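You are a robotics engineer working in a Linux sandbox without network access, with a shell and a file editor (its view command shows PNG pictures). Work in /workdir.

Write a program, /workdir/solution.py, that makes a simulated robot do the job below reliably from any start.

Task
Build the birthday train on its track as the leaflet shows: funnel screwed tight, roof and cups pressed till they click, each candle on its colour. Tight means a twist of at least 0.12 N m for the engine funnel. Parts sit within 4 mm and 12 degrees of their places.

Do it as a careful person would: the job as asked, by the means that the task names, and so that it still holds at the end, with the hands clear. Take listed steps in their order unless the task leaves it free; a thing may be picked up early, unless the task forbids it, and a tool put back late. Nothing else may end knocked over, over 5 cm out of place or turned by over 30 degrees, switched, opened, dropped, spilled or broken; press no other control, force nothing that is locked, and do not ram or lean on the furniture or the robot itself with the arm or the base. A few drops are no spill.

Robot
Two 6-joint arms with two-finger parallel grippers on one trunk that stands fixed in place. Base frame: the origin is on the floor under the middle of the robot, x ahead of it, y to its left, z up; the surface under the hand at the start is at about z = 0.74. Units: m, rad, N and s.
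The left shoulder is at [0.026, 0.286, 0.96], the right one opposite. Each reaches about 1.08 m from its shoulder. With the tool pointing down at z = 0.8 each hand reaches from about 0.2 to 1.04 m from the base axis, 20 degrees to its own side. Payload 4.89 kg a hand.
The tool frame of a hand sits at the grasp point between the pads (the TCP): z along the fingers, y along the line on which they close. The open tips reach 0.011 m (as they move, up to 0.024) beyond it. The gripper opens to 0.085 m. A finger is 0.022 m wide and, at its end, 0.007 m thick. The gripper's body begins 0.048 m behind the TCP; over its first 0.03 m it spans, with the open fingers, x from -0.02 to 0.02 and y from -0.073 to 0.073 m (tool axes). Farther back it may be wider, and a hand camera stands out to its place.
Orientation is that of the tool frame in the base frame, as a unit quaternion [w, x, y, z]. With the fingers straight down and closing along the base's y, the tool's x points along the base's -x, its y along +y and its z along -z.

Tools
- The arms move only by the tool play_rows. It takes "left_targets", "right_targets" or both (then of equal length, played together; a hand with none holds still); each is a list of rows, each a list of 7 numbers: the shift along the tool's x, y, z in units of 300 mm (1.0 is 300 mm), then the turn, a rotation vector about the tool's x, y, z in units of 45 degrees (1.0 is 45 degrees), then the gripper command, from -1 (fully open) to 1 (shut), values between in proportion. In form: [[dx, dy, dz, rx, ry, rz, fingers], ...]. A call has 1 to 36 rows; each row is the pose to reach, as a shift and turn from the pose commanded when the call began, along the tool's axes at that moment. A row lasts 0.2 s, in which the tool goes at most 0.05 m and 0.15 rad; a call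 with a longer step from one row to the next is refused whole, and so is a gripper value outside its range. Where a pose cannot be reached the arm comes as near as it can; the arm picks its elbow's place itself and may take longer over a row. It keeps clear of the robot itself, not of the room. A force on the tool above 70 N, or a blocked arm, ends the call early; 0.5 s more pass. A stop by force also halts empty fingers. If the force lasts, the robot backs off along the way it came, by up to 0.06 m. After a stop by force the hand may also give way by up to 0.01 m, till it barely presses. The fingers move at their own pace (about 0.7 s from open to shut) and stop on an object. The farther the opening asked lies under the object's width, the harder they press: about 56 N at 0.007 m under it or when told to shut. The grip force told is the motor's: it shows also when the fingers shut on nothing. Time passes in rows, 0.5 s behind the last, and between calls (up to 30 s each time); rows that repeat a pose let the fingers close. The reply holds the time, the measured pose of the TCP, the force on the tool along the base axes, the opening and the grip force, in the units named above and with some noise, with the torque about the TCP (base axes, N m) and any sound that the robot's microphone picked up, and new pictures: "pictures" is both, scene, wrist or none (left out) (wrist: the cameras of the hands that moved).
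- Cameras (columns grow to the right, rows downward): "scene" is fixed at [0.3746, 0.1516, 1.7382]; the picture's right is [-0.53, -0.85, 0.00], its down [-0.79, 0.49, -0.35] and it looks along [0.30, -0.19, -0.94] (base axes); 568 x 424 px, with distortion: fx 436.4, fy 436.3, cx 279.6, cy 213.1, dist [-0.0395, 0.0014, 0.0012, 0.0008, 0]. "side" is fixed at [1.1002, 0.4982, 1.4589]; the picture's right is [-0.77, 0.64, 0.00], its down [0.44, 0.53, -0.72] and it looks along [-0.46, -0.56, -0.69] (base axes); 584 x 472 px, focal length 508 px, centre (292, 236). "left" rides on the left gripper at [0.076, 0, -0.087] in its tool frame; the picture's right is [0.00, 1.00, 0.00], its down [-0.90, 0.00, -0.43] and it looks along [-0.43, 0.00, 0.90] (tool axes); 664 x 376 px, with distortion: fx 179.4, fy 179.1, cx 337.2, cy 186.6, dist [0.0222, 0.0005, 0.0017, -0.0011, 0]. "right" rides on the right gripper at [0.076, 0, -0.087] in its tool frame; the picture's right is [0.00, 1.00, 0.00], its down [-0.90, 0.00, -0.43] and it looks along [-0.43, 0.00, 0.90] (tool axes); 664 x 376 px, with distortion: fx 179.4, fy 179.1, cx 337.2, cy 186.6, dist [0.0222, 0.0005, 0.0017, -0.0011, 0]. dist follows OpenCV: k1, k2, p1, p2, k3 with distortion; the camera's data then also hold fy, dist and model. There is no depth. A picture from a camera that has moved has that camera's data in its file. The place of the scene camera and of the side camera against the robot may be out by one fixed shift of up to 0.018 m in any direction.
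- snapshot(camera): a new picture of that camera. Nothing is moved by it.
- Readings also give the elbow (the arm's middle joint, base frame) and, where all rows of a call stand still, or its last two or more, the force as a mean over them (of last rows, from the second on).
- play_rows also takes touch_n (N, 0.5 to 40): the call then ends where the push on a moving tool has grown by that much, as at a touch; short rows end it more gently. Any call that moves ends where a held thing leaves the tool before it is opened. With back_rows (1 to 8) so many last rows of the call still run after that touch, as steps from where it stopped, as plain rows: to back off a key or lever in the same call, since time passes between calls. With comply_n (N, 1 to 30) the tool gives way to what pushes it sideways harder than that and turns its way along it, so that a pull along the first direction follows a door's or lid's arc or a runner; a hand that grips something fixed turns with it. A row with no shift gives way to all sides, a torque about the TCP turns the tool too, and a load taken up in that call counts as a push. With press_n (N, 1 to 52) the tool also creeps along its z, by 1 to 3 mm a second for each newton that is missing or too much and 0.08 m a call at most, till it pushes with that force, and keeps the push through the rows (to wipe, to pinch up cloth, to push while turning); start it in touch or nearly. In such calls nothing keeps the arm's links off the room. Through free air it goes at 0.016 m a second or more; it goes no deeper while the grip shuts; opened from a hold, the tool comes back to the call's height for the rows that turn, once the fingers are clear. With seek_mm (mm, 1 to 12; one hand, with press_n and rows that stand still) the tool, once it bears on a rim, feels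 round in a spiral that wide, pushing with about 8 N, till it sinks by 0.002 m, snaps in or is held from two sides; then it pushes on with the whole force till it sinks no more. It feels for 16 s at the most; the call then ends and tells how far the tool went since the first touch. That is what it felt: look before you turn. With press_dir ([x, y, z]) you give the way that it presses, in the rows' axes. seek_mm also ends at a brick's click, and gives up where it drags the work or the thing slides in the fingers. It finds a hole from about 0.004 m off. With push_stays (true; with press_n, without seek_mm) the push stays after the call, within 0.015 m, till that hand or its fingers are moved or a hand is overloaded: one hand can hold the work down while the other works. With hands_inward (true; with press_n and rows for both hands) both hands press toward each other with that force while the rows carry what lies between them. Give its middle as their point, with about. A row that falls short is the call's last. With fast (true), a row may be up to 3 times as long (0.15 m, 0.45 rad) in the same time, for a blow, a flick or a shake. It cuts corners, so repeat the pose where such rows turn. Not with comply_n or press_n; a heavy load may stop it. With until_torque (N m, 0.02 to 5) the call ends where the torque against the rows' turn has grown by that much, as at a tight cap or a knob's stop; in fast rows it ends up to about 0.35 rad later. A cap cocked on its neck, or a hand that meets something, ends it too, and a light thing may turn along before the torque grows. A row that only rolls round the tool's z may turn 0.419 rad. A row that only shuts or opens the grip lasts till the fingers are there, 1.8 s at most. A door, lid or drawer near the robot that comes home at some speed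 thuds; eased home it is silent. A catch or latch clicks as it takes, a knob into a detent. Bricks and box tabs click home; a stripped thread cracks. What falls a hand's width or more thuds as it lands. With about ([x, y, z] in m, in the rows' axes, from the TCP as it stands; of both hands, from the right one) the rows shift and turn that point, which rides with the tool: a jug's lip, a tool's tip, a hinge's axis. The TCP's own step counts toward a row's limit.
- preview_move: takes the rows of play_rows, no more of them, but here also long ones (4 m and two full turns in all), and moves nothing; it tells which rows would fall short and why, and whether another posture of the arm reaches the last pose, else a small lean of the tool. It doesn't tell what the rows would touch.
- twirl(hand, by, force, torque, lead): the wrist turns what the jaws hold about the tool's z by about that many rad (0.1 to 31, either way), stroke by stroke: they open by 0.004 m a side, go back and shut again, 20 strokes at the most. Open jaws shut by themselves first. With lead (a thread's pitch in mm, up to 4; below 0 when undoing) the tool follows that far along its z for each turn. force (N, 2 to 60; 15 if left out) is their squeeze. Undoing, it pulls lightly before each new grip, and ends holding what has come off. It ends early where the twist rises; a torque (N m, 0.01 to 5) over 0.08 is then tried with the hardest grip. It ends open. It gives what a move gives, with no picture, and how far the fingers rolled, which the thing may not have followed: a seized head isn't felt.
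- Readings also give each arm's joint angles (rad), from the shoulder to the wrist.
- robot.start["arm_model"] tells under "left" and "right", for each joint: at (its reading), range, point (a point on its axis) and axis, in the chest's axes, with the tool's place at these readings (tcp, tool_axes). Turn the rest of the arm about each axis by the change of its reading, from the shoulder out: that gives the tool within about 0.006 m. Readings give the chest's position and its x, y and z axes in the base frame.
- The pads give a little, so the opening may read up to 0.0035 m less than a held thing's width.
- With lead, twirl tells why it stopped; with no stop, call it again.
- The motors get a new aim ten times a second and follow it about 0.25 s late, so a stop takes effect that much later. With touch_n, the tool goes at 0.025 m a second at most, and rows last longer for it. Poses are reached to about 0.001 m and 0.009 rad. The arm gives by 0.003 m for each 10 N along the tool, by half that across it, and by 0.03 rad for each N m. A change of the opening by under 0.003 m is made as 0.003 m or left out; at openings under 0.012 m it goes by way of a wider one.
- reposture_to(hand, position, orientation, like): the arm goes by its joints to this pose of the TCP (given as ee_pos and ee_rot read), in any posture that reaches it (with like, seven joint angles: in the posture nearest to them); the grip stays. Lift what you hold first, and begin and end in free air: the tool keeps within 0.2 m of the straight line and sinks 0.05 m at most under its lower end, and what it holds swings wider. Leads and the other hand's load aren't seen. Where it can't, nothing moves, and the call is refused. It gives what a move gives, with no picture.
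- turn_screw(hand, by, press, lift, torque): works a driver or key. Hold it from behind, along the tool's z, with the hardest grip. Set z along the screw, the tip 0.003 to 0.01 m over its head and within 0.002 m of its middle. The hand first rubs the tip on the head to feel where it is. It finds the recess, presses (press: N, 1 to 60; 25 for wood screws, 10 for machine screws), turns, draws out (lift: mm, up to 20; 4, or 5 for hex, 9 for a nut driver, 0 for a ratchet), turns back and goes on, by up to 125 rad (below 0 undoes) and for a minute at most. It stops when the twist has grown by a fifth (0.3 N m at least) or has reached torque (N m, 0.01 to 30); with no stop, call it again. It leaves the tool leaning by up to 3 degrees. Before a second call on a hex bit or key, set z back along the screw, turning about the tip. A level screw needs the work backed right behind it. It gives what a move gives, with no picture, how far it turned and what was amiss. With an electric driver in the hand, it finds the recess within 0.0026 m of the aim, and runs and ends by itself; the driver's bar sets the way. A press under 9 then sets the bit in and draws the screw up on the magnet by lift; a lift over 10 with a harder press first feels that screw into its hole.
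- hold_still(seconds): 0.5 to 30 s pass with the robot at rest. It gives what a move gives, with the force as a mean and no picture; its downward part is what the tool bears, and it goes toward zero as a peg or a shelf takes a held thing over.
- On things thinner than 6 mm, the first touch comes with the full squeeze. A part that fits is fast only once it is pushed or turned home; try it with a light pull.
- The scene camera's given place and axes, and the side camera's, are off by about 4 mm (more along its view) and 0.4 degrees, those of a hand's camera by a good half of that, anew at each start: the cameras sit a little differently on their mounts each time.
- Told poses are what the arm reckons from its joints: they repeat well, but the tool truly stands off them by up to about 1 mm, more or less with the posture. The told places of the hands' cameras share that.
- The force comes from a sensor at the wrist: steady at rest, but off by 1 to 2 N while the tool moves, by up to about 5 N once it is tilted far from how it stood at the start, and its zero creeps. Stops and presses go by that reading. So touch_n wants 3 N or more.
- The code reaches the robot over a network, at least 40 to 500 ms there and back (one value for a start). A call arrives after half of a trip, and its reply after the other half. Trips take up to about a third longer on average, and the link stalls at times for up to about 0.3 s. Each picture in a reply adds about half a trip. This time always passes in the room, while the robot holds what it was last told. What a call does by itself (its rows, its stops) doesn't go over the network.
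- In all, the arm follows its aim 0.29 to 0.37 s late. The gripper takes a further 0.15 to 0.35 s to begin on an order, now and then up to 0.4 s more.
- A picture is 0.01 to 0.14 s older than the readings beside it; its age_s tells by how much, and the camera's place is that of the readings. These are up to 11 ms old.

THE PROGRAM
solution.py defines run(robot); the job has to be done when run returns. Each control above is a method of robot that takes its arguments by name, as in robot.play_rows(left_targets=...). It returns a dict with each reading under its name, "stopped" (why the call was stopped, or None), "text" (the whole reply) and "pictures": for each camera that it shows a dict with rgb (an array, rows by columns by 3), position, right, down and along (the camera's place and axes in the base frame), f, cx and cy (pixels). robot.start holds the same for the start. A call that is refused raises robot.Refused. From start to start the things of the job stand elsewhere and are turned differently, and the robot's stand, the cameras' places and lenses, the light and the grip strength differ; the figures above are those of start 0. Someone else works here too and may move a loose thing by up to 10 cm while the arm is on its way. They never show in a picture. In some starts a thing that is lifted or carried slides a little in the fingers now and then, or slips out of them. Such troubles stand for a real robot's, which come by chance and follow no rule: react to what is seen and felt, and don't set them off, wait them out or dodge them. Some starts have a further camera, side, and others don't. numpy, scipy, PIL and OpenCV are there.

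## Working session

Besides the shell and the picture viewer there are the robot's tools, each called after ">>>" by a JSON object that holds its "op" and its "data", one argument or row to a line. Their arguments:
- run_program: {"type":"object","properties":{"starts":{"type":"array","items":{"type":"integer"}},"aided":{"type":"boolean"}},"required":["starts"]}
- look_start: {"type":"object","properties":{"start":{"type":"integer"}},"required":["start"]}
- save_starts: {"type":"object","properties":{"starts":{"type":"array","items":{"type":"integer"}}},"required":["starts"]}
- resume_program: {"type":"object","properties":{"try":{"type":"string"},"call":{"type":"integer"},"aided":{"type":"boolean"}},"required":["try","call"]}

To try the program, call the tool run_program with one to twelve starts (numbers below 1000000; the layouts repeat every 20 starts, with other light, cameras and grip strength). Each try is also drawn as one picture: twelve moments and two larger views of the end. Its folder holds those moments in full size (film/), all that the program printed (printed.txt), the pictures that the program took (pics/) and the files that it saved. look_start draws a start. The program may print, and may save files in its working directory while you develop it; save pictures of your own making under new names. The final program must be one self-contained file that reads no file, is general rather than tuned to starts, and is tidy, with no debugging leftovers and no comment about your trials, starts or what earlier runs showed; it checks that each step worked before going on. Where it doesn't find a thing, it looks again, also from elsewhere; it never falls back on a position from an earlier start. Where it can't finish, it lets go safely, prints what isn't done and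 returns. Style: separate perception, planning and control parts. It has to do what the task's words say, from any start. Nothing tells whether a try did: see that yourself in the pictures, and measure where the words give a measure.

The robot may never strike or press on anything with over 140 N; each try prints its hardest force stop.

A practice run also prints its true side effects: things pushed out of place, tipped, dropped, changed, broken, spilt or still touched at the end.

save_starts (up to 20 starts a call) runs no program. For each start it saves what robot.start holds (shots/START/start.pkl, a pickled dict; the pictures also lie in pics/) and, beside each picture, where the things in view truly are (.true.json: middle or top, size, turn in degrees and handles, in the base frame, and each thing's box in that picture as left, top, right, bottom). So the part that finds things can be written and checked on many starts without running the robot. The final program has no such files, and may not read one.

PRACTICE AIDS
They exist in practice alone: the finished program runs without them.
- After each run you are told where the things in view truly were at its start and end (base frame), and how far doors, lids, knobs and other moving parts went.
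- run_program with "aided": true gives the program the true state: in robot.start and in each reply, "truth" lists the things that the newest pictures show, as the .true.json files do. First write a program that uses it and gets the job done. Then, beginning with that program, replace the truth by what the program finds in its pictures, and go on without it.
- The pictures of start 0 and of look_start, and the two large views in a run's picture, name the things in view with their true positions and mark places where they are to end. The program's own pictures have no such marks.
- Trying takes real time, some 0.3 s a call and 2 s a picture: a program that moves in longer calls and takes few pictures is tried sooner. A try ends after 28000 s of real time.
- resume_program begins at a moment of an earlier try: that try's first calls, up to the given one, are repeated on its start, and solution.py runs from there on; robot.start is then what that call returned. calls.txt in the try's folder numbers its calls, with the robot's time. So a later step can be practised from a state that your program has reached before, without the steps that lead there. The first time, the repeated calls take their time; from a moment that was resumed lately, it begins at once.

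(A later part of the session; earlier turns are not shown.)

```bash
cd /workdir; ls; ls dev old src; wc -l src/*.py; cat dev/dumps.py; cat dev/t4.py
```

```text
dev
old
pics
runs
shots
solution.py
src
start0
view
dev:
base0.py
build.py
bundle.py
chk.py
drops.py
dumps.py
e1.py
e2.py
e3.py
e4.py
e5.py
ed.py
fit1.pkl
fit1.py
fit2.pkl
fit2.py
fit3.py
fit4.py
geo.py
l1.py
lib.py
lib2.py
logger.py
mont.py
pshapes.py
q1.py
q2.py
q3.py
q4.py
q5.py
q6.py
q7.py
q8.py
resume.py
seq.py
show.py
slid.py
st.py
stat.py
swing.py
t1.py
t2.py
t3.py
t4.py
t5.py
t6.py
t7.py
t8.py
truth.py
up.py
verbose.py
world0.pkl
world1.pkl
world2.pkl
world3.pkl
world4.pkl
world5.pkl
world6.pkl
world7.pkl
world8.pkl
world9.pkl

old:
a_geometry.py
b0_gripper.py
c_vision.py
v16
v18
v19
v20
v21
v22
v23

src:
a_geometry.py
b1_gripper.py
b_shapes.py
c_vision.py
d_fitting.py
e_world.py
f_planning.py
g_control.py
h_job.py
   270 src/a_geometry.py
    32 src/b1_gripper.py
   198 src/b_shapes.py
   203 src/c_vision.py
   295 src/d_fitting.py
   314 src/e_world.py
   414 src/f_planning.py
   167 src/g_control.py
   466 src/h_job.py
  2359 total
exec(open('/workdir/dev/lib2.py').read())
def log(*a): pass
class FakeHand:
    known=True; base=None; firm=False
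    def __init__(s,T): s.pose=T
def load_dump(f):
    d=pickle.load(open(f,'rb')); w=World(); N={t.name:t for t in w.things}
    held=None; views=[]
    for n,(base,local,P,firm,built) in d['world'].items():
        t=N[n]; t.base,t.local,t.firm=N.get(base),local,firm
        if base in('left','right'): t.base=FakeHand(P@inverse(local)); held=t
    for v in d['views']:
        p=dict(v['pic']); p['rgb']=cv2.imdecode(p['png'],1)
        V=View(p,v['camera'],[(finger_shapes(round(v['gap']/MM)),v['tool'])]); V.tool=v['tool']; V.gap=v['gap']
        if held: V.blockers.append((held.solid,v['tool']@held.local))
        views.append(V)
    return w,N,views,held
def fv(v,k=1000,d=2): return '('+' '.join(f'{x*k:.{d}f}' for x in v)+')'
def dd(A,B): return fv(A[:3,3]-B[:3,3])+fv(rotvec_of(A[:3,:3]@B[:3,:3].T),57.3)
def diag(view,bodies,others,s=2,name='',half=None):
    """green: inlier, yellow: found off, red: not found"""
    im=cv2.resize(np.clip(view.rgb[...,::-1]*150,0,255).astype(np.uint8),None,fx=s,fy=s,interpolation=cv2.INTER_CUBIC); allp=[]
    for b,v,T,e in body_edges([view],bodies,others):
        P=bodies[b].pose@T; found,w=find_edges(view,e,P,2.5); px=view.project(apply(P,e.points)); miss=np.linalg.norm(found-px,axis=1); allp.append(px)
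        for p,m,ww,sd in zip(px,miss,w,e.sides):
            u=((p+.5)*s-.5).round().astype(int)
            c=(0,0,255) if ww<.04 else (0,255,0) if m<.9 else (0,255,255)
            if sd[0]==sd[1]: c=(255,100,0) if c!=(0,255,0) else (255,255,0)
            im[u[1]:u[1]+2,u[0]:u[0]+2]=c
    if allp:
        a=np.vstack(allp); lo=np.maximum((a.min(0)-12)*s,0).astype(int); hi=((a.max(0)+12)*s).astype(int); im=im[lo[1]:hi[1],lo[0]:hi[0]].copy()
    cv2.putText(im,name,(2,12),0,0.45,(0,0,255),1)
    return im
def sheet(ims,W=1700,out='/workdir/view/a.png'):
    rows=[[]]
    for im in ims:
        if sum(i.shape[1]+4 for i in rows[-1])+im.shape[1]>W and rows[-1]: rows.append([])
        rows[-1].append(im)
    R=[np.hstack([np.pad(i,((0,4+max(j.shape[0] for j in r)-i.shape[0]),(0,4),(0,0))) for i in r]) for r in rows]
    w=max(r.shape[1] for r in R); cv2.imwrite(out,np.vstack([np.pad(r,((0,0),(0,w-r.shape[1]),(0,0))) for r in R]))
def group_body(w,t,unc=None,focus=None):
    g=w.firm_group(t); return Body([(x.solid,inverse(g[0].pose)@x.pose) for x in g],g[0].pose,ON_TABLE if unc is None else unc,focus=focus),g
class FH:
    load=None
    def __init__(s,side,arm): s.side=side; s.arm=Arm.__new__(Arm); s.arm.__dict__.update(arm)
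    def is_above(s,T): return False
    @property
    def pose(s): return s.arm.tool_pose((0.42, np.copysign(0.52, s.arm.base[1]), TABLE_Z + 0.33))
def load_state(f):
    st=pickle.load(open(f,'rb')); w=World(); N={t.name:t for t in w.things}
    for n,(base,local,P,firm,built) in st['world'].items():
        t=N[n]; t.base,t.local,t.firm=N.get(base),local,firm
    H=[FH(s,h[0]) for s,h in zip(('left','right'),st['hands'])]
    return w,N,H,steps_of(w,*st['orders'])
tl=lambda T:round(np.degrees(np.arccos(np.clip(-T[2,2],-1,1))))
def pic_view(run,n,side,statefile,gap=.085):
    import json
    st=pickle.load(open(statefile,'rb')); _,mount,told,_,_=st['hands'][side=='right']
    p=json.load(open(f'{run}/pics/{n:03d}_{side}.json')); p['rgb']=cv2.imread(f'{run}/pics/{n:03d}_{side}.png')[...,::-1].copy()
    C=camera_of(p); R=C[:3,:3]@told.T; tool=pose(C[:3,3]-R@np.array([.076,0,-.087]),R)
    return View(p,tool@mount,[(finger_shapes(round(gap/MM)),tool)])
# Monte Carlo of the planner: t4.py mode seed n [part indices]
exec(open('/workdir/dev/dumps.py').read())
import collections
mode=sys.argv[1]; rng=np.random.default_rng(int(sys.argv[2])); n=int(sys.argv[3]); ks=list(map(int,sys.argv[4:])) or list(range(19))
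F={}
for f in sorted([min(glob.glob(d+'/state*.pkl'),key=lambda f:int(f.split('state')[1][:-4])) for d in glob.glob('runs/01[5-9]_start*')+glob.glob('runs/02*_start*') if glob.glob(d+'/state[23][0-9].pkl')]): F[int(f.split('start')[1].split('/')[0])%20]=f
res=collections.defaultdict(list)
def solve(P,step):
    out=[]; t0=time.process_time()
    for i in range(6):
        try: p=P.plan(step)
        except NoGrasp:
            try: h,T,sh=P.dragging(step.part)
            except Setback: out.append('!!'); break
            out.append(f'drag{tl(T)}'+fv(sh[:2],d=0)); step.part.put(shifted(step.part.pose,sh)); continue
        out.append(f"{p.hand.side[0]}{p.grasp.grip.axis}{p.grasp.grip.width:.0f}p{p.grasp.penalty:.0f}:{tl(p.pick.tool)}/{tl(p.place.tool)}")
        if p.step is step: break
        p.step.part.put(p.place.part if p.step.base else p.step.part.kind.settled(p.place.part,.008),p.step.base)
    else: out.append('!!loop')
    return out,time.process_time()-t0
if mode=='plain':
    for L in sorted(F):
        w,N,H,steps=load_state(F[L]); P=Planner(w,H); o=[]; T=0
        for s in steps:
            out,t=solve(P,s); T+=t; s.part.put(s.goal(),s.base)
            if len(out)>1 or not out[0].endswith('p0:0/0'): o.append(s.part.name+' '+'>'.join(out))
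        print(L,round(T),o,flush=True)
    sys.exit()
for i in range(n):
    L=rng.choice(sorted(F)); k=ks[i%len(ks)]; w,N,H,steps=load_state(F[L]); P=Planner(w,H)
    for s in steps[:k]: s.part.put(s.goal(),s.base)
    s=steps[k]; t=s.part
    if mode=='move' and t.base: continue
    for _ in range(200):
        a=rng.uniform(0,7); r=rng.uniform(.04,.1); ri=0
        if mode=='any':
            side=rng.choice([-1,1]); c=apply(w.leaflet.pose,(.217+side*(.217+rng.uniform(.02,.16)),rng.uniform(-.08,.16),0))
            if t.base: t=t.base
            T=pose((0,0,.74),turn_z(a if t not in w.racks else heading(t.pose)+rng.uniform(-.4,.4))); T=shifted(T,(c-apply(T,t.solid.centre))*(1,1,0))
            if min(np.linalg.norm((c-h.arm.base)[:2]) for h in H)>1.03 or touches(t.solid,T,[(o.solid,o.pose) for o in w.things if o is not t and o.base is not t],.015): continue
            break
        elif mode=='move': T=nudged(t.pose,np.array([r*np.cos(a),r*np.sin(a),0,0,0,rng.uniform(-.3,.3)]),t.middle)
        else:
            ri=rng.integers(1,len(t.kind.rests)); c=t.middle+rng.uniform(0,1)*(s.goal()[:3,3]-t.middle)+rng.normal(0,.02,3)
            T=pose((0,0,.74),turn_z(a))@t.kind.rests[ri]; T=shifted(T,(c-apply(T,t.solid.centre))*(1,1,0))
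        c=apply(T,t.solid.centre)
        if not touches(t.solid,T,w.solids(t),.003) and .36<c[0]<1.1 and -.56<c[1]<.5: break
    else: continue
    t.put(T); out,tt=solve(P,s); t=s.part; name=t.name.split()[-1] if 'cup' not in t.name else 'cup'
    res[name,ri].append(('!!' not in out[-1],len(out),tt))
    if '!!' in out[-1] or tt>25 or '-v' in mode: print(i,L,t.name,ri,apply(inverse(w.leaflet.pose),c)[:2].round(3),c.round(3),round(heading(T)/DEG),out,round(tt,1),flush=True)
    if '!!' in out[-1]: pickle.dump((F[L],k,T),open(f'/tmp/fail_{mode}_{sys.argv[2]}_{i}.pkl','wb'))
for k,v in sorted(res.items()): v=np.array(v,float); print(k,'n',len(v),'ok',int(v[:,0].sum()),'transfers %.1f'%v[:,1].mean(),'cpu %.1f max %.1f'%(v[:,2].mean(),v[:,2].max()))
```

```bash
cd /workdir; cat src/f_planning.py
```

```text
# =============================================================================
# Planning: reach, routes and grasps
# =============================================================================

FULL_GAP = 0.085
MAX_ROLL = 2.9
MAX_TILT = 62 * DEG
LINK_RADIUS = 0.065
PAD_WIDTH = 0.022
SKEW_PENALTY = 15
LYING_DROP = 4 * MM
TALL = 69 * MM


class Setback(Exception):
    """Something did not go as it should; the step can be tried again."""


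class NoRoom(Setback):
    """A move was not begun, since things are in its way."""


class NoGrasp(Setback):
    """A part cannot be taken as it lies."""


class Arm:
    """The reach of a six-joint arm. A tool pose is also given by position, direction and roll."""

    def __init__(self, model, chest):
        points, axes = apply(chest, model["point"]), np.array(model["axis"]) @ chest[:3, :3].T
        self.base = points[0]
        self.span = sum(np.linalg.norm(np.cross(points[b] - points[a], axes[1])) for a, b in ((1, 3), (3, 4)))
        self.offset = (points[6] - points[0]) @ axes[1]
        self.link = abs((points[6] - points[4]) @ axes[5])
        self.hand_length = abs((apply(chest, model["tcp"]) - points[5]) @ axes[6])

    def wrist(self, position, direction):
        """The reach that is left, the direction of the wrist's link, and the wrist's two first joints."""
        centre = position - self.hand_length * direction
        x, y, z = centre - self.base
        radial = np.sqrt(max(x * x + y * y - self.offset ** 2, 1e-6))
        pan = np.arctan2(y, x) - np.arctan2(self.offset, radial)
        out, across = np.array([np.cos(pan), np.sin(pan), 0]), np.array([-np.sin(pan), np.cos(pan), 0])
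        link = unit((direction @ out) * UP - direction[2] * out)
        joint = centre - self.link * link
        slack = self.span - np.hypot(radial - self.link * link @ out, z - self.link * link[2])
        return slack, link, np.array([joint, joint - self.offset * across])

    def slack_and_roll(self, T):
        slack, link, _ = self.wrist(T[:3, 3], T[:3, 2])
        return slack, np.arctan2(-link @ T[:3, 1], -link @ T[:3, 0])

    def tool_pose(self, position, direction=-UP, roll=0.0):
        """The pose, drawn in toward the shoulder as far as it takes to reach it."""
        position = np.array(position, float)
        for _ in range(4):
            slack, link, _ = self.wrist(position, direction)
            if slack > 3 * MM:
                break
            position += unit((self.base - position) * (1, 1, 0)) * (6 * MM - slack)
        x = turn(-roll * direction) @ -link
        return pose(position, np.column_stack([x, np.cross(direction, x), direction]))

    def within_reach(self, T):
        return self.tool_pose(T[:3, 3], T[:3, 2], self.slack_and_roll(T)[1])

    def between(self, A, B, step):
        """Poses from A (left out) to B that do not cross the stop of the last joint."""
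        rolls = [self.slack_and_roll(T)[1] for T in (A, B)]
        swing = abs(rolls[1] - rolls[0]) + angle_between(A[:3, 2], B[:3, 2])
        count = 1 + int(max(np.linalg.norm(B[:3, 3] - A[:3, 3]), swing / 7) / step)
        poses = []
        for share in np.linspace(0, 1, count + 1)[1:]:
            mix = A + share * (B - A)
            poses.append(self.tool_pose(mix[:3, 3], unit(mix[:3, 2]), rolls[0] + share * (rolls[1] - rolls[0])))
        return poses

    def is_clear(self, T, gap, obstacles, margin, load=None, floor=1.5 * MM):
        """Whether the arm reaches a pose, with hand, wrist and load away from everything."""
        slack, _, joints = self.wrist(T[:3, 3], T[:3, 2])
        headroom = joints[:, 2].min() - LINK_RADIUS - TABLE_Z
        if slack < 2 * MM or headroom < 0.05:
            return False
        if any(solid.is_near(apply(inverse(P), joints), LINK_RADIUS + (0.02 if headroom < 0.1 else 0))
               for solid, P in obstacles if solid.radius > 0.15 or headroom < 0.1):
            return False
        moving = [(hand_shape(round(gap / MM)), T)] + ([(load.solid, T @ load.local)] if load else [])
        return not any(lowest(solid, P) < TABLE_Z + floor or touches(solid, P, obstacles, margin)
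                       for solid, P in moving)

    def route(self, start, goal, gap, obstacles, load=None):
        """The corners of the lowest clear way up, across and down. An empty hand stays above any loose thing."""
        far = np.linalg.norm((goal - start)[:2, 3]) > 0.12
        floor = 0.085 if far and not load else 0.012
        levels = min(start[2, 3], goal[2, 3]) + np.array([0, 0.02, 0.04, 0.06, 0.09, 0.12, 0.16, 0.22, 0.3])
        for margin, back, level in itertools.product((14 * MM, 4 * MM), (0, 0.15), levels):
            A, B = (raised(T, max(level - T[2, 3], 0)) for T in (start, goal))
            corners = [A] + [shifted(T, (-back, 0, 0)) for T in (A, B) if back] + [B]
            across = (T for a, b in zip(corners, corners[1:]) for T in self.between(a, b, 0.02))
            upright = self.between(start, A, 0.02)[:-1] + self.between(B, goal, 0.02)
            if (all(self.is_clear(T, gap, obstacles, margin, load, floor) for T in across)
                    and all(self.is_clear(T, gap, obstacles, 0, load, 0) for T in upright)):
                return corners + [goal]
        raise NoRoom("there is no clear way for the hand")


class Grasp:
    """The tool's pose in a part's frame.

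    A skew grasp gets a part out of a tight spot; the pads then turn it into the `settled` grasp.
    """

    def __init__(self, solid, grip, tool, penalty):
        self.solid, self.grip, self.tool, self.penalty = solid, grip, tool, penalty
        self.width, self.settled = grip.width * MM, self

    def skewed(self, yaw, lean):
        spin = (yaw * UP + lean * np.cross(self.tool[:3, 1], UP)) * DEG
        tool = nudged(self.tool, np.r_[0, 0, 0, spin], np.array(self.grip.point) * MM)
        grasp = Grasp(self.solid, self.grip, tool, self.penalty + SKEW_PENALTY + abs(yaw) / 4 + lean ** 2 / 25)
        angle = np.linalg.norm(spin)
        grasp.width, grasp.settled = self.width / np.cos(angle) + PAD_WIDTH * np.tan(angle), self
        return grasp

    @property
    def pivot(self):
        """The middle of the pads' contact, in the tool frame."""
        return apply(inverse(self.tool), np.array(self.grip.point) * MM)

    def is_sound(self):
        """Whether nothing else of the part stands in the way of the closing fingers."""
        return not touches(hand_shape(round(self.width / MM) + 3), self.tool, [(self.solid, np.eye(4))], 0.1 * MM)


@functools.lru_cache(None)
def grasps_of(kind):
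    """Each grip from all sides: with the pads' middle, with a corner as it may take near the table, or skew."""
    grasps = []
    skews = list(itertools.product((0,) if kind.turns == ROUND else (0, -16, 16, -32, 32), (0, -10, 10, -18, 18)))[1:]
    for grip, angle, side in itertools.product(kind.grips, np.arange(0, 360, 10) * DEG, (1, -1)):
        k = "xyz".index(grip.axis)
        y = side * np.eye(3)[k]
        z = turn(y * angle) @ np.eye(3)[(k + 1) % 3]
        axes = np.column_stack([np.cross(y, z), y, z])
        for aside, depth, penalty in (-8.5, min(grip.depth, 2), 4), (8.5, min(grip.depth, 2), 4), (0, grip.depth, 0):
            position = (grip.point + axes @ (aside, 0, depth)) * MM - tip_of(grip.width * MM) * z
            grasps.append(Grasp(kind.solid, grip, pose(position, axes), grip.penalty + penalty))
        if grip.penalty < 2:
            grasps += [grasps[-1].skewed(*skew) for skew in skews]
    return sorted(grasps, key=lambda grasp: grasp.penalty)


def backed(tool, height):
    """A tool pose drawn up by some height, in the plane of its pads."""
    up = UP - tool[:3, 1] * tool[2, 1]
    return shifted(tool, height * up / up[2])


def clear_height(solid, T, obstacles):
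    """How far a part has to rise to be free of what it sits in."""
    return next((h for h in np.arange(2, 100, 2) * MM if not touches(solid, raised(T, h), obstacles, 0.1 * MM)), 0.1)


@dataclass
class Hold:
    """One way to hold a part where it is or will be: `part` is its pose, turned within its symmetry."""
    cost: float
    part: np.ndarray
    tool: np.ndarray
    lift: float
    opening: float = 0.0


class Station:
    """A pose of a part, and the ways in which the hands can hold it there; to be turned, only along its axis."""

    def __init__(self, part, T, obstacles, plays, turned=False):
        self.part, self.obstacles, self.plays, self.turned = part, obstacles, plays, turned
        self.poses = T @ np.array(part.kind.symmetries)
        self.options, self.checked, self.snags = {}, {}, ()

    def lift(self):
        return clear_height(self.part.solid, self.poses[0], self.obstacles) + 14 * MM

    def holds(self, hand, grasp):
        """The holds within reach, cheapest first."""
        key = hand, grasp
        if key not in self.options:
            holds = []
            tools = self.poses @ grasp.tool
            tilts = np.arccos(np.clip(-tools[:, 2, 2], -1, 1))
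            steep = (tilts < MAX_TILT) & (np.abs(tools[:, 2, 1]) < 0.7)
            steep &= not self.turned or np.abs(grasp.tool[:2, 2:]).max() < 1 * MM
            for T, tool, tilt in zip(self.poses[steep], tools[steep], tilts[steep]):
                slack, roll = hand.arm.slack_and_roll(raised(tool, self.lift))
                if slack > 4 * MM and abs(roll) < MAX_ROLL:
                    cost = (tilt / (20 * DEG)) ** 2 + 2 * max(-tool[2, 0], 0) + 0.05 * roll ** 2
                    cost += 20 * max(0.04 - slack, 0) + 400 * max(0.012 - slack, 0) - slack
                    cost += 20 * tool[2, 1] ** 2 - 0.5 * hand.is_above(tool)
                    cost += 3 * sum(abs(tool[:3, 1] @ across) > 0.87 for across in self.snags)
                    holds.append(Hold(cost, T, tool, self.lift))
            self.options[key] = sorted(holds, key=lambda hold: hold.cost)
        return self.options[key]

    def least_cost(self, hand, grasp):
        """A lower bound, as far as is known yet, of what holding with a grasp costs."""
        hold = self.checked.get((hand, grasp), next(iter(self.holds(hand, grasp)), None))
        return hold.cost if hold else np.inf

    def clear_hold(self, hand, grasp):
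        """The cheapest hold with room for the open fingers, or None."""
        key = hand, grasp
        if key not in self.checked:
            tries = [(hold.cost + penalty, hold, grasp.width + 2 * play, margin)
                     for hold in self.holds(hand, grasp) for play, margin, penalty in self.plays]
            self.checked[key] = next((Hold(cost, hold.part, hold.tool, hold.lift, gap)
                                      for cost, hold, gap, margin in sorted(tries, key=lambda t: t[0])
                                      if self.has_room(hand.arm, hold, grasp.width, gap, margin)), None)
        return self.checked[key]

    def has_room(self, arm, hold, width, gap, margin):
        way = [(backed(hold.tool, h), g) for h, g in ((0, gap), (0, width), (0.02, gap), (self.lift, gap))]
        opened, itself = hand_shape(round(gap / MM)), [(self.part.solid, hold.part)]
        return (gap <= FULL_GAP and all(arm.is_clear(T, g, self.obstacles, margin) for T, g in way)
                and not any(touches(opened, backed(hold.tool, h), itself, 1 * MM) for h in np.arange(0, 0.06, 0.01)))


@dataclass
class Step:
    """A part goes to a `seat` on a base or the table; a vehicle's eye goes over the pin of the one `ahead`.

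    A part that stops less than `play` above its seat has not caught on a rim.
    """
    part: Thing
    base: Thing
    seat: np.ndarray
    play: float = 7 * MM
    finish: str = "rest"
    ahead: Thing = None
    seated: bool = False
    done: bool = False

    @property
    def references(self):
        return [thing for thing in (self.base, self.ahead) if thing]

    def goal(self):
        seat = self.seat.copy()
        if self.ahead:
            pin = apply(inverse(self.base.pose) @ self.ahead.pose, (self.ahead.kind.coupling, 0, 0))
            coupled = pin[0] + self.part.kind.coupling
            seat[:2, 3] = np.clip(seat[0, 3], coupled - 0.25 * MM, coupled + 0.25 * MM), 0.6 * pin[1]
        return self.base.pose @ seat if self.base else seat


def steps_of(world, wagon_colours, figure_colours):
    """The steps of the leaflet, in its order."""
    track, chassis = world.track, world.chassis
    wagons = [world.wagons[colour] for colour in wagon_colours]
    steps = [Step(chassis, track, at(62, 0, 11), 2 * MM),
             Step(world.cab, chassis, at(32, 0, 22), 5 * MM, "slide"),
             Step(world.boiler, chassis, at(-22, 0, 22), 5 * MM, "slide"),
             Step(world.funnel, chassis, at(-22, 0, 52.3), 4.5 * MM, "screw"),
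             Step(world.roof, chassis, at(32, 0, 62), 3.5 * MM, "click")]
    steps += [Step(wagon, track, at(164 + 80 * k, 0, 11), 2 * MM, ahead=ahead)
              for k, (wagon, ahead) in enumerate(zip(wagons, [chassis] + wagons))]
    steps += [Step(cup, wagon, at(0, 0, 17.2), 4 * MM, "click") for cup, wagon in zip(world.cups, wagons)]
    steps += [Step(world.candles[colour], cup, at(0, 0, 3)) for colour, cup in zip(wagon_colours, world.cups)]
    slots = list(zip(figure_colours, TRACK_SLOTS))
    return steps + [Step(world.figures[colour], track, at(*slot), 9 * MM) for colour, slot in reversed(slots)]


@dataclass
class Transfer:
    """One hand takes a part and carries out a step with it."""
    cost: float
    step: Step
    hand: object
    grasp: Grasp
    pick: Hold
    place: Hold


class Planner:
    """Chooses hand and grasp, with a stopover where no one grasp serves at both ends."""

    # The play of the open fingers, the margin to other things, and what such a tight fit costs.
    TAKING = (9 * MM, 6 * MM, 0.0), (5 * MM, 3 * MM, 0.7), (3 * MM, 1 * MM, 2.5), (19 * MM, 6 * MM, 2.6)
    LEAVING = (4 * MM, 1.2 * MM, 0.0), (2.5 * MM, 0.8 * MM, 1.0)

    def __init__(self, world, hands):
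        self.world, self.hands = world, hands
        self.snags = []  # The lines along which the open fingers met something at the present part.

    def station(self, part, T, plays, turned=False):
        return Station(part, T, self.world.solids(part), plays, turned)

    def stations_of(self, stopover):
        """Where a part is let go at a stopover, and where it is taken up again."""
        part, T = stopover.part, stopover.goal()
        there = self.station(part, T, self.TAKING)
        return there, there if T[2, 2] > 0.98 else self.station(part, part.kind.settled(T, 2 * LYING_DROP), self.TAKING)

    def direct(self, source, target, step, limit, skew):
        """The cheapest transfer from one station to another with a single grasp, if it costs under a limit."""
        best = None
        for penalty, grasps in itertools.groupby(grasps_of(step.part.kind), lambda grasp: grasp.penalty):
            if penalty - 1 > limit or (penalty > SKEW_PENALTY and not skew):
                break
            pairs = [(source.least_cost(hand, grasp) + target.least_cost(hand, grasp.settled) + penalty, hand, grasp)
                     for grasp in grasps for hand in self.hands if source.least_cost(hand, grasp) < limit]
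            for bound, hand, grasp in sorted(pairs, key=lambda pair: pair[0]):
                pick = bound < limit and grasp.is_sound and source.clear_hold(hand, grasp)
                place = pick and target.clear_hold(hand, grasp.settled)
                if place and pick.cost + place.cost + penalty < limit:
                    limit = pick.cost + place.cost + penalty
                    best = Transfer(limit, step, hand, grasp.settled, pick, place)
        return best

    def poking(self, part, spot, shift=(0, 0, 0)):
        """A hand, and a pose in which its shut fingertips touch a spot and can then be shifted; or None."""
        others = self.world.solids(part)
        hands = sorted(self.hands, key=lambda hand: np.linalg.norm(hand.pose[:3, 3] - spot))
        for tilt, hand in itertools.product((0, 10, 20, 30), hands):
            direction = unit(-UP + np.tan(tilt * DEG) * unit((spot - hand.arm.base) * (1, 1, 0)))
            for roll in (hand.arm.slack_and_roll(hand.pose)[1], *sorted(np.arange(-2.4, 2.5, 0.3), key=abs)):
                T = hand.arm.tool_pose(spot - tip_of(0) * direction, direction, roll)
                way = line(raised(T, 15 * MM), T, 0.01) + line(T, shifted(T, shift), 0.015)
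                if (np.linalg.norm(apply(T, (0, 0, tip_of(0))) - spot) < 1 * MM
                        and abs(hand.arm.slack_and_roll(way[-1])[1]) < MAX_ROLL
                        and all(hand.arm.is_clear(P, 0, others, 1 * MM) for P in [raised(T, 15 * MM)] + way)):
                    return hand, T
        return None

    def dragging(self, part):
        """A hand, its pose on top of a part, and the shift that drags the part to where there is more room."""
        solid, others = part.solid, self.world.solids(part)
        points = apply(part.pose, solid.outline)
        middle = points.mean(0)
        spot = np.r_[middle[:2], points[np.linalg.norm((points - middle)[:, :2], axis=1) < 0.014, 2].max()]

        def merit(shift):
            room = np.min([other.distance(apply(inverse(T), points[::5] + shift)) for other, T in others], axis=0)
            far = np.linalg.norm((middle + shift)[:2] - (0.55, 0))
            return np.minimum(room, 0.06).mean() - 0.05 * far - 0.02 * np.linalg.norm(shift)

        def is_free(shift):
            return not touches(solid, shifted(part.pose, shift), others, -2 * MM)

        directions = [turn_z(angle * DEG) @ self.world.track.pose[:3, 0] for angle in range(0, 360, 5)]
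        shifts = [shift for direction in directions
                  for shift in itertools.takewhile(is_free, np.outer(np.arange(0.01, 0.3, 0.01), direction))]
        if lowest(solid, part.pose) < TABLE_Z + 4 * MM:
            for shift in sorted(shifts, key=merit, reverse=True)[:200]:
                if poke := self.poking(part, spot, shift):
                    return *poke, shift
        raise Setback(f"the {part.name} can be neither grasped nor dragged")

    def free_spot(self, part, near):
        """A roomy place on the table near a point."""
        xs, ys = np.arange(0.4, 0.8, 0.02), np.arange(-0.4, 0.41, 0.02)
        spots = np.array([(x, y, TABLE_Z + 0.01) for x in xs for y in ys])
        room = np.min([solid.distance(apply(inverse(T), spots)) for solid, T in self.world.solids(part)], axis=0)
        rank = np.linalg.norm(spots[:, :2] - near, axis=1) + 8 * np.maximum(part.solid.radius + 0.045 - room, 0)
        return spots[rank.argmin()]

    def stopovers(self, part):
        """Steps that only put a part down, the upright ones first, each with what that costs."""
        world, kind = self.world, part.kind
        if part in world.figures.values():
            for slot, facing in itertools.product(TRACK_SLOTS, kind.facings):
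                step = Step(part, world.track, at(*slot) @ facing, 9 * MM)
                if all(np.linalg.norm((f.pose - step.goal())[:3, 3]) > 0.02 for f in world.figures.values() if f.known):
                    yield 2, step
        spots = {tuple(self.free_spot(part, (0.58, y))) for y in (0, np.clip(part.middle[1], -0.2, 0.2))}
        for rest in sorted(kind.rests, key=lambda rest: -rest[2, 2]):
            height, lying = highest(part.solid, rest), rest[2, 2] < 0.98
            extra = 10 if height > TALL else 6 if lying else 3
            if rest[2, 2] > part.pose[2, 2] - 0.5:
                for spot in sorted(spots):
                    for T in list(poses_at(kind, rest, spot))[::2]:
                        yield extra, Step(part, None, raised(T, LYING_DROP * lying))

    def plan(self, step):
        """The first transfer of the cheapest chain that carries out a step."""
        part = step.part
        target = self.station(part, step.goal(), self.LEAVING, step.finish == "screw")
        stopovers = functools.cache(lambda: [(*pair, *self.stations_of(pair[1])) for pair in self.stopovers(part)])

        def chain(source, least_upright, limit):
            skew = source is start
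            best = self.direct(source, target, step, limit, skew and part.kind.grips[0].width * MM < THIN)
            limit = best.cost if best else limit
            for extra, stopover, arrival, departure in stopovers() if limit > 6 else ():
                upright = stopover.seat[2, 2]
                first = upright > least_upright and self.direct(source, arrival, stopover, limit - extra, skew)
                rest = first and chain(departure, upright + 0.1, limit - extra - first.cost)
                if rest:
                    first.cost = limit = first.cost + extra + rest.cost
                    best = first
            return best

        start = self.station(part, part.pose, self.TAKING)
        start.snags = self.snags
        for most in (SKEW_PENALTY, 3 * SKEW_PENALTY, np.inf):
            transfer = chain(start, -2, most)
            if transfer:
                return transfer
        raise NoGrasp(f"no grasp brings the {part.name} to its place")
```

```bash
cd /workdir; cat src/h_job.py
```

```text
# =============================================================================
# Control: both hands
# =============================================================================

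ALL_ROUND = (0, 0), (25 * DEG, -2.3), (30 * DEG, -0.9), (30 * DEG, 0.9), (25 * DEG, 2.3)


class Crew:
    """The two hands, moved so that they keep clear of the things and of each other."""

    def __init__(self, link, world):
        self.world = world
        self.hands = [Hand(link, side) for side in ("left", "right")]

    def obstacles(self, hand):
        return self.world.solids(hand.load) + [(h.shape, h.pose) for h in self.hands if h is not hand]

    def is_clear(self, hand, T, margin=15 * MM):
        return hand.arm.is_clear(T, hand.spread, self.obstacles(hand), margin, hand.load, margin)

    def nearest_hand(self, point):
        return max(self.hands, key=lambda hand: hand.arm.wrist(point, -UP)[0])

    def go(self, hand, goal, look=False):
        return hand.follow(hand.arm.route(hand.pose, goal, hand.spread, self.obstacles(hand), hand.load), look)

    def park(self, *but):
        for hand in self.hands:
            if hand not in but and not is_within(hand.pose, hand.home, 0.02, 0.3):
                self.go(hand, hand.home)

    def bring(self, hand, T, look=False):
        """Move one hand to a pose, with the other one out of its way."""
        self.park(hand)
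        return self.go(hand, T, look)

    def look_at(self, target, hand=None, tilt=0.0, roll=0.0, distance=0.17):
        """A picture of a point, from as near as there is room; the tool tilts away from its camera."""
        hand = hand or self.nearest_hand(target)
        self.park(hand)
        if not hand.load:
            hand.asked_gap = FULL_GAP
        direction = hand.arm.tool_pose(target, -UP, roll)[:3, :3] @ (-np.sin(tilt), 0, np.cos(tilt))
        for extra, back in sorted(itertools.product(np.arange(0, 0.3, 0.02), np.arange(0, 0.2, 0.04)), key=sum):
            T = hand.facing(target - (back, 0, 0), direction, roll, distance + extra)
            if self.is_clear(hand, T, 30 * MM):
                return self.go(hand, T, look=True)
        raise NoRoom("there is no room to look")

    def look_round(self, target, distance):
        """Pictures of a point from above and from all sides where there is room."""
        views = []
        for tilt, roll in ALL_ROUND:
            with contextlib.suppress(NoRoom):
                views.append(self.look_at(target, None, tilt, roll, distance))
        return views

    def look_from_high(self, hand, x, y, tilt=0.0, roll=0.0):
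        hand.asked_gap = FULL_GAP
        T = hand.arm.tool_pose((x, y, TABLE_Z + 0.31), turn([0, -tilt * DEG, 0]) @ -UP, roll)
        return self.bring(hand, T, look=True)

    def two_views(self, hand, hover, variant=0, shift=(0, 0, 0)):
        """Pictures from beside a hover pose and from the pose itself, where the hand then stays."""
        self.park(hand)
        offsets = np.roll([(-50, 45, 0), (-50, -45, 0), (-70, 0, 0), (0, 60, 0), (0, -60, 0), (50, 0, 0)], -variant, 0)
        asides = (raised(shifted(hover, hover[:3, :3] @ offset * (MM, MM, 0) + shift), height)
                  for height in (0.015, 0.04, 0.07, 0.1) for offset in offsets)
        aside = itertools.islice((T for T in asides if self.is_clear(hand, T)), 1)
        return [self.go(hand, T, look=True) for T in [*aside, hover]]


# =============================================================================
# Control: looking round
# =============================================================================

SURVEY = {"left": [(0.5, 0.22, 0), (0.82, 0.3, 0), (0.72, -0.05, 20)], "right": [(0.5, -0.27, 0), (0.82, -0.35, 0)]}
CALIBRATION = (0, -2.3, 0.17), (30 * DEG, -1.1, 0.15), (0, 0, 0.26), (30 * DEG, 1.1, 0.15), (0, 2.3, 0.17)


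class Scout:
    """Takes the pictures from which the world is learnt."""

    def __init__(self, crew, world):
        self.crew, self.world = crew, world

    def survey(self):
        """Find all things, and calibrate the cameras."""
        crew, world = self.crew, self.world
        views = {hand: [crew.look_from_high(hand, *place) for place in SURVEY[hand.side]] for hand in crew.hands}
        world.find_missing(sum(views.values(), []))
        log("survey", world)
        sweep = self.sweep()
        while world.missing() and (view := next(sweep, None)):
            world.find_missing([view])
            log("search", world, None, view)
        if not (world.track.known and world.leaflet.known):
            raise Setback("the track or the leaflet cannot be found")
        for hand in crew.hands[::-1]:
            error = self.calibrate(hand)
            for view in views[hand]:
                view.camera = view.camera @ error
        for thing in world.things:
            if thing.known and thing is not world.leaflet:
                world.measure([thing], sum(views.values(), []), ROUGHLY)
        for part in world.missing():
            if part.kind.grips:
                with contextlib.suppress(Setback):
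                    self.search(part, None)

    def calibrate(self, hand):
        """Correct how the camera sits on the hand, from pictures all round a vehicle; returns the correction."""
        vehicles = [t for t in [self.world.chassis, *self.world.wagons.values()] if t.known]
        vehicles.sort(key=lambda t: np.linalg.norm(t.middle[:2] - (0.55, 0.3 * hand.arm.base[1])))
        for vehicle in vehicles:
            views = [self.crew.look_at(vehicle.middle, hand, *way) for way in CALIBRATION]
            error = self.world.camera_error(vehicle, views)
            log("calibrate", hand, vehicle, views, error)
            if error is not None:
                hand.mount = hand.mount @ error
                return error
            self.world.refresh(views[-1])
        raise Setback(f"the {hand.side} camera cannot be calibrated")

    def read_leaflet(self):
        target = apply(self.world.leaflet.pose, on_leaflet([(260, 50)])[0] * MM)
        for distance in (0.22, 0.17, 0.27):
            view = self.crew.look_at(target, tilt=35 * DEG, distance=distance)
            orders = self.world.read_leaflet(view)
            log("leaflet", view, orders, self.world)
            if orders:
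                return orders
        raise Setback("the leaflet cannot be read")

    def sweep(self):
        """Pictures from all over the table, taken as they are asked for."""
        for roll, x, y in itertools.product((0, 2.4), (0.86, 0.68, 0.48), (-0.42, -0.15, 0.12, 0.38)):
            yield self.crew.look_from_high(self.crew.nearest_hand(np.array([x, y, 1.0])), x, y, 0, roll)

    def search(self, part, near):
        """Look for a lost part, first round a point, then all over the table."""
        crew, world = self.crew, self.world
        distance = 0.15 + part.solid.radius
        if near is not None:
            near = np.array([*near[:2], TABLE_Z + 0.02])
            views = crew.look_round(near, distance)
            for spot in world.sightings(part, views, near, 0.2):
                close = views if np.linalg.norm(spot - near) < 0.04 else crew.look_round(spot, distance)
                if world.find_close(part, close, spot):
                    return
        for spot in world.sightings(part, list(self.sweep()), np.mean(TABLE_AREA, 0), 0.65):
            if world.find_close(part, crew.look_round(spot, distance), spot):
                return
        raise Setback(f"the {part.name} is not to be seen")

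    def look_at_seat(self, step):
        """Look whether a part is at its seat, and how it sits there."""
        part = step.part
        part.put(step.goal(), step.base)
        views = [self.crew.look_at(part.middle, roll=roll) for roll in (-0.8, 0.8)]
        step.seated = self.world.sits(part, views) and step.finish != "screw"
        if not step.seated and not self.world.measure_loose(part, views):
            part.forget()

    def find_again(self, step):
        """Look for the part of a step that went wrong, first where it was last."""
        part = step.part
        part.forget()
        step.seated = False
        near = part.last_seen
        if near is not None and np.linalg.norm((near - step.goal()[:3, 3])[:2]) < 0.04:
            self.look_at_seat(step)
        if not part.known:
            self.search(part, near)

    def inspect(self, steps):
        """Look along the finished train; returns the steps whose parts are not in their places."""
        world = self.world
        spots = apply(world.track.pose, np.array([(x, 20, 50) for x in (60, 220, 370)]) * MM)
        views = [self.crew.look_at(spot, distance=0.2) for spot in spots]
        log("inspect", world, steps, views)
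        loose = [step for step in steps if not step.part.firm]
        for step in loose:
            step.part.put(step.base.pose @ step.seat, step.base)
        doubtful = [step for step in loose if not world.sits(step.part, views)]
        for step in doubtful:
            self.look_at_seat(step)
        return [step for step in doubtful if not step.seated]


# =============================================================================
# Control: the job
# =============================================================================

ATTEMPTS, MOST_TRANSFERS = 8, 6
# Where a figure's slot is felt for, in mm along and across it, the likeliest spots first.
HOPS = sorted(itertools.product(2.2 * np.arange(-4, 5), range(-2, 3)), key=lambda hop: abs(hop[0]) + 1.8 * hop[1] ** 2)
HOP_ROUNDS = [HOPS[:3] + HOPS[first:first + 14] for first in (3, 17, 31)]
FUNNEL_TWIST, FUNNEL_PITCH, FUNNEL_LEAST_TURN = 0.2, 1.0, 10.0


def persist(action, remedy):
    """Do something; after a setback, apply the remedy and try again."""
    for attempt in range(ATTEMPTS):
        try:
            if attempt:
                remedy()
            return action()
        except Setback as setback:
            print(f"Setback: {setback}")
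            log("setback")
    raise Setback("too many setbacks")


class Builder:
    """Carries out the steps of the leaflet."""

    def __init__(self, robot):
        self.link, self.world = Link(robot), World()
        self.crew = Crew(self.link, self.world)
        self.scout = Scout(self.crew, self.world)
        self.planner = Planner(self.world, self.crew.hands)
        self.steps, self.taken_from = [], None

    def build(self):
        self.steps = persist(self.prepare, self.let_go)
        self.work_through()
        for step in persist(lambda: self.scout.inspect(self.steps), self.let_go):
            step.done = False
        self.work_through()

    def prepare(self):
        self.scout.survey()
        return steps_of(self.world, *self.scout.read_leaflet())

    def work_through(self):
        for step in self.steps:
            log("begin", self)
            if not step.done:
                persist(functools.partial(self.carry_out, step), functools.partial(self.recover, step))

    def carry_out(self, step):
        part = step.part
        for _ in range(MOST_TRANSFERS):
            if not part.known:
                self.scout.find_again(step)
            if not step.seated:
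                self.advance(step)
        if not step.seated:
            raise Setback(f"the {part.name} gets no nearer to its place")
        if step.finish == "click" and not self.link.clicked:
            self.press_home(part)
        part.firm, step.done = step.finish != "rest", True

    def advance(self, step):
        """Bring a part to its seat, to a stopover, or at least to where it can be grasped."""
        try:
            transfer = self.approach(step)
        except NoGrasp:
            self.drag(step.part)
        else:
            self.take(transfer)
            self.deliver(transfer)

    def recover(self, step):
        self.let_go()
        if not step.part.firm:
            self.scout.find_again(step)

    def let_go(self):
        """Lift the hands clear, and put back what they still hold."""
        for hand in self.crew.hands:
            if hand.load and hand.is_gripping:
                hand.rise()
                T = self.taken_from @ inverse(hand.load.local)
                self.crew.bring(hand, raised(T, 0.035))
                hand.feel(raised(T, -8 * MM), 2.5 * MM, 4)
            if hand.load:
                hand.load.put(hand.load.pose)
                hand.load = None
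            if hand.pose[2, 3] < CLEAR_Z:
                hand.set_gap(min(max(hand.gap + 8 * MM, hand.asked_gap), FULL_GAP))
                hand.rise()

    def withdraw(self):
        persist(self.let_go, lambda: None)
        persist(self.crew.park, self.let_go)

    def approach(self, step):
        """Hover over the part and measure it from close by; returns the transfer to make from there."""
        part, world = step.part, self.world
        if any(thing.base is part for thing in world.things):
            raise Setback(f"the {part.name} cannot be moved with parts on it")
        transfer = self.planner.plan(step)
        for variant in range(4):
            hand, spot = transfer.hand, part.middle
            hand.asked_gap = transfer.pick.opening
            views = self.crew.two_views(hand, hand.over(part, transfer.pick.tool), variant)
            world.refresh(views[-1])
            seen = world.measure_loose(part, views)
            log("pick", part, views, seen, world)
            if not seen and np.linalg.norm(part.middle - spot) < 5 * MM:
                raise Setback(f"the {part.name} is not where it was")
            transfer = self.planner.plan(step)
            if seen and transfer.hand is hand and hand.is_above(transfer.pick.tool):
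                return transfer
        raise Setback(f"the {part.name} cannot be approached")

    def take(self, transfer):
        hand, hold, part = transfer.hand, transfer.pick, transfer.step.part
        hand.asked_gap = hold.opening
        hand.follow([hand.over(part, hold.tool, 8 * MM)])
        if hand.feel(hold.tool, 5 * MM, 6):
            self.planner.snags.append(hold.tool[:3, 1])
            raise Setback(f"the fingers met something on the way to the {part.name}")
        hand.set_gap(max(transfer.grasp.width - 9 * MM, 0))
        log("grip", hand, transfer)
        held = hold.tool @ inverse(transfer.grasp.tool)
        widest = transfer.grasp.width if is_within(held, hold.part, np.inf, 1 * DEG) else hold.opening - 6 * MM
        if not transfer.grasp.width - 2.5 * MM < hand.gap < widest + 2.5 * MM:
            raise Setback(f"the {part.name} is not between the fingers")
        across = hand.pose[:3, 1]
        part.put(shifted(held, across * (across @ (hand.pose - hold.tool)[:3, 3])), hand)
        hand.load, self.taken_from, self.planner.snags = part, hold.part, []
        hand.follow([raised(hand.pose, hold.lift)])
        self.link.clicked = False

    def deliver(self, transfer):
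        """Put the held part in its place, let go, and check that it sits."""
        step, hand = transfer.step, transfer.hand
        part, turned = step.part, inverse(step.goal()) @ transfer.place.part

        def seated():
            return step.goal() @ turned @ inverse(part.local)

        for attempt in range(3):
            if not self.aim(transfer, raised(seated(), transfer.place.lift), attempt):
                self.world.refresh(self.crew.look_at(step.goal()[:3, 3], hand, distance=0.27))
            elif self.insert(transfer, seated(), attempt):
                break
        else:
            raise Setback(f"the {part.name} does not go in")
        hand.load = None
        part.put(step.goal() @ turned, step.base)
        step.seated = part.firm = step.finish == "screw" or (step.finish == "click" and self.link.clicked)
        hand.set_gap(max(transfer.place.opening, hand.gap + 4 * MM))
        view = hand.follow([hand.over(part, hand.pose)], look=True)
        step.seated = part.firm or self.world.sits(part, [view])
        in_doubt = transfer.pick.part[2, 2] < 0.98 and highest(part.solid, part.pose) < TABLE_Z + TALL
        if not step.base and (in_doubt or not step.seated):
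            part.forget()
        elif not step.seated:
            raise Setback(f"the {part.name} does not sit in its place")

    def aim(self, transfer, hover, variant):
        """Hover over the seat, and measure it and the part in the fingers; tells whether the seat was seen."""
        step, hand, world = transfer.step, transfer.hand, self.world
        if not step.base:
            world.measure_held(step.part, self.crew.bring(hand, hover, look=True), transfer.grasp)
            return True
        views = self.crew.two_views(hand, hover, variant, -0.05 * step.goal()[:3, 0] * bool(step.ahead))
        if not world.measure_held(step.part, views[-1], transfer.grasp):
            raise Setback(f"the {step.part.name} does not sit well in the fingers")
        seen = world.measure(step.references, views, ON_TABLE, step.goal()[:3, 3])
        log("target", step, views, seen, world)
        return seen

    def insert(self, transfer, seated, attempt):
        """Put the held part into its seat, or else lift it again; tells whether it sits.

        A tall figure would swing in the fingers if it were dragged round a rim, so it hops from spot to spot.
        """
        step, hand, lift = transfer.step, transfer.hand, transfer.place.lift
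        spots, remedies = [seated], []
        if step.base and step.part in self.world.figures.values():
            across, others = seated[:3, 1], self.world.solids(step.part)
            spots = [shifted(seated, (a * np.cross(across, UP) + b * across) * MM) for a, b in HOP_ROUNDS[attempt]]
            spots, remedies = [T for T in spots if not touches(hand.shape, T, others, -2 * MM)], [{}]
        elif step.base and not step.part.kind.coupling:
            remedies = [{}, {"seek_mm": 3 + 2 * attempt}]
        for spot in spots:
            hand.move(raised(spot, lift))
            if self.lower(hand, step, spot, list(remedies)) and (step.finish != "screw" or self.screw(hand)):
                return True
            hand.follow([raised(hand.pose, spot[2, 3] + lift - hand.pose[2, 3])])
        return False

    def lower(self, hand, step, seated, remedies):
        """Lower the part until it sits, with one way of pressing after another if it catches; tells whether it sits."""
        def height():
            return hand.pose[2, 3] - seated[2, 3]

        sure = 3 * MM if remedies and step.finish == "rest" else step.play
        while True:
            before = height()
            hand.feel(raised(seated, -step.play), 2.5 * MM, 5)
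            log("felt", hand, seated)
            stuck = height() > before - 1.5 * MM
            if height() < sure or (stuck and not remedies):
                return height() < step.play and np.linalg.norm((hand.pose - seated)[:2, 3]) < 4.5 * MM
            if stuck:
                hand.press(8, **remedies.pop(0))
                log("sought", hand, seated)

    def poke(self, hand, touch):
        """Lower the shut fingertips until they touch."""
        hand.set_gap(0)
        self.crew.bring(hand, raised(touch, 8 * MM))
        hand.move(raised(touch, 8 * MM))
        hand.feel(raised(touch, -3 * MM), 2.5 * MM, 4)
        log("felt", hand, touch)

    def drag(self, part):
        """Drag a part over the table under the shut fingertips; it is then to be looked for anew."""
        hand, touch, shift = self.planner.dragging(part)
        self.poke(hand, touch)
        hand.press(6, shift=shift)
        log("dragged", hand, shifted(touch, shift), shift)
        part.put(shifted(part.pose, shift))
        part.forget()
        hand.rise()

    def press_home(self, part):
        """Press on a part with shut fingers, ever harder, until it clicks."""
        poke = self.planner.poking(part, apply(part.pose, (0, 0, part.solid.high[2])))
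        if not poke:
            raise Setback(f"the {part.name} cannot be pressed")
        hand, touch = poke
        self.poke(hand, touch)
        direction = -UP
        for force in (12, 20, 28, 36, 44, 52):
            if not self.link.clicked:
                hand.press(force, direction)
                log("pressed", hand, touch)
                direction = direction + 0.5 * hand.force * (1, 1, 0) / force
        hand.follow([raised(touch, 15 * MM)])
        if not self.link.clicked:
            raise Setback(f"the {part.name} does not click")

    def screw(self, hand):
        """Screw the held part on; tells whether it came tight. If it jams early or never grips, it is undone."""
        total = 0.0
        for _ in range(3):
            rolled, tight = hand.twirl(28, FUNNEL_PITCH, FUNNEL_TWIST)
            log("twirled", hand, hand.pose)
            total += rolled
            if tight:
                break
        if tight and total > FUNNEL_LEAST_TURN:
            return True
        hand.twirl(-25, -FUNNEL_PITCH, 2 * FUNNEL_TWIST)
        hand.set_gap(hand.load.kind.grips[0].width * MM - 9 * MM)
        return False


def run(robot):
    builder = Builder(robot)
    for stage in (builder.build, builder.withdraw):
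        try:
            stage()
        except Setback as setback:
            print(f"Giving up: {setback}")
    undone = [step.part.name for step in builder.steps if not step.done] if builder.steps else ["the whole train"]
    print(f"Not done: {', '.join(undone)}" if undone else "Done: the train is built")
```

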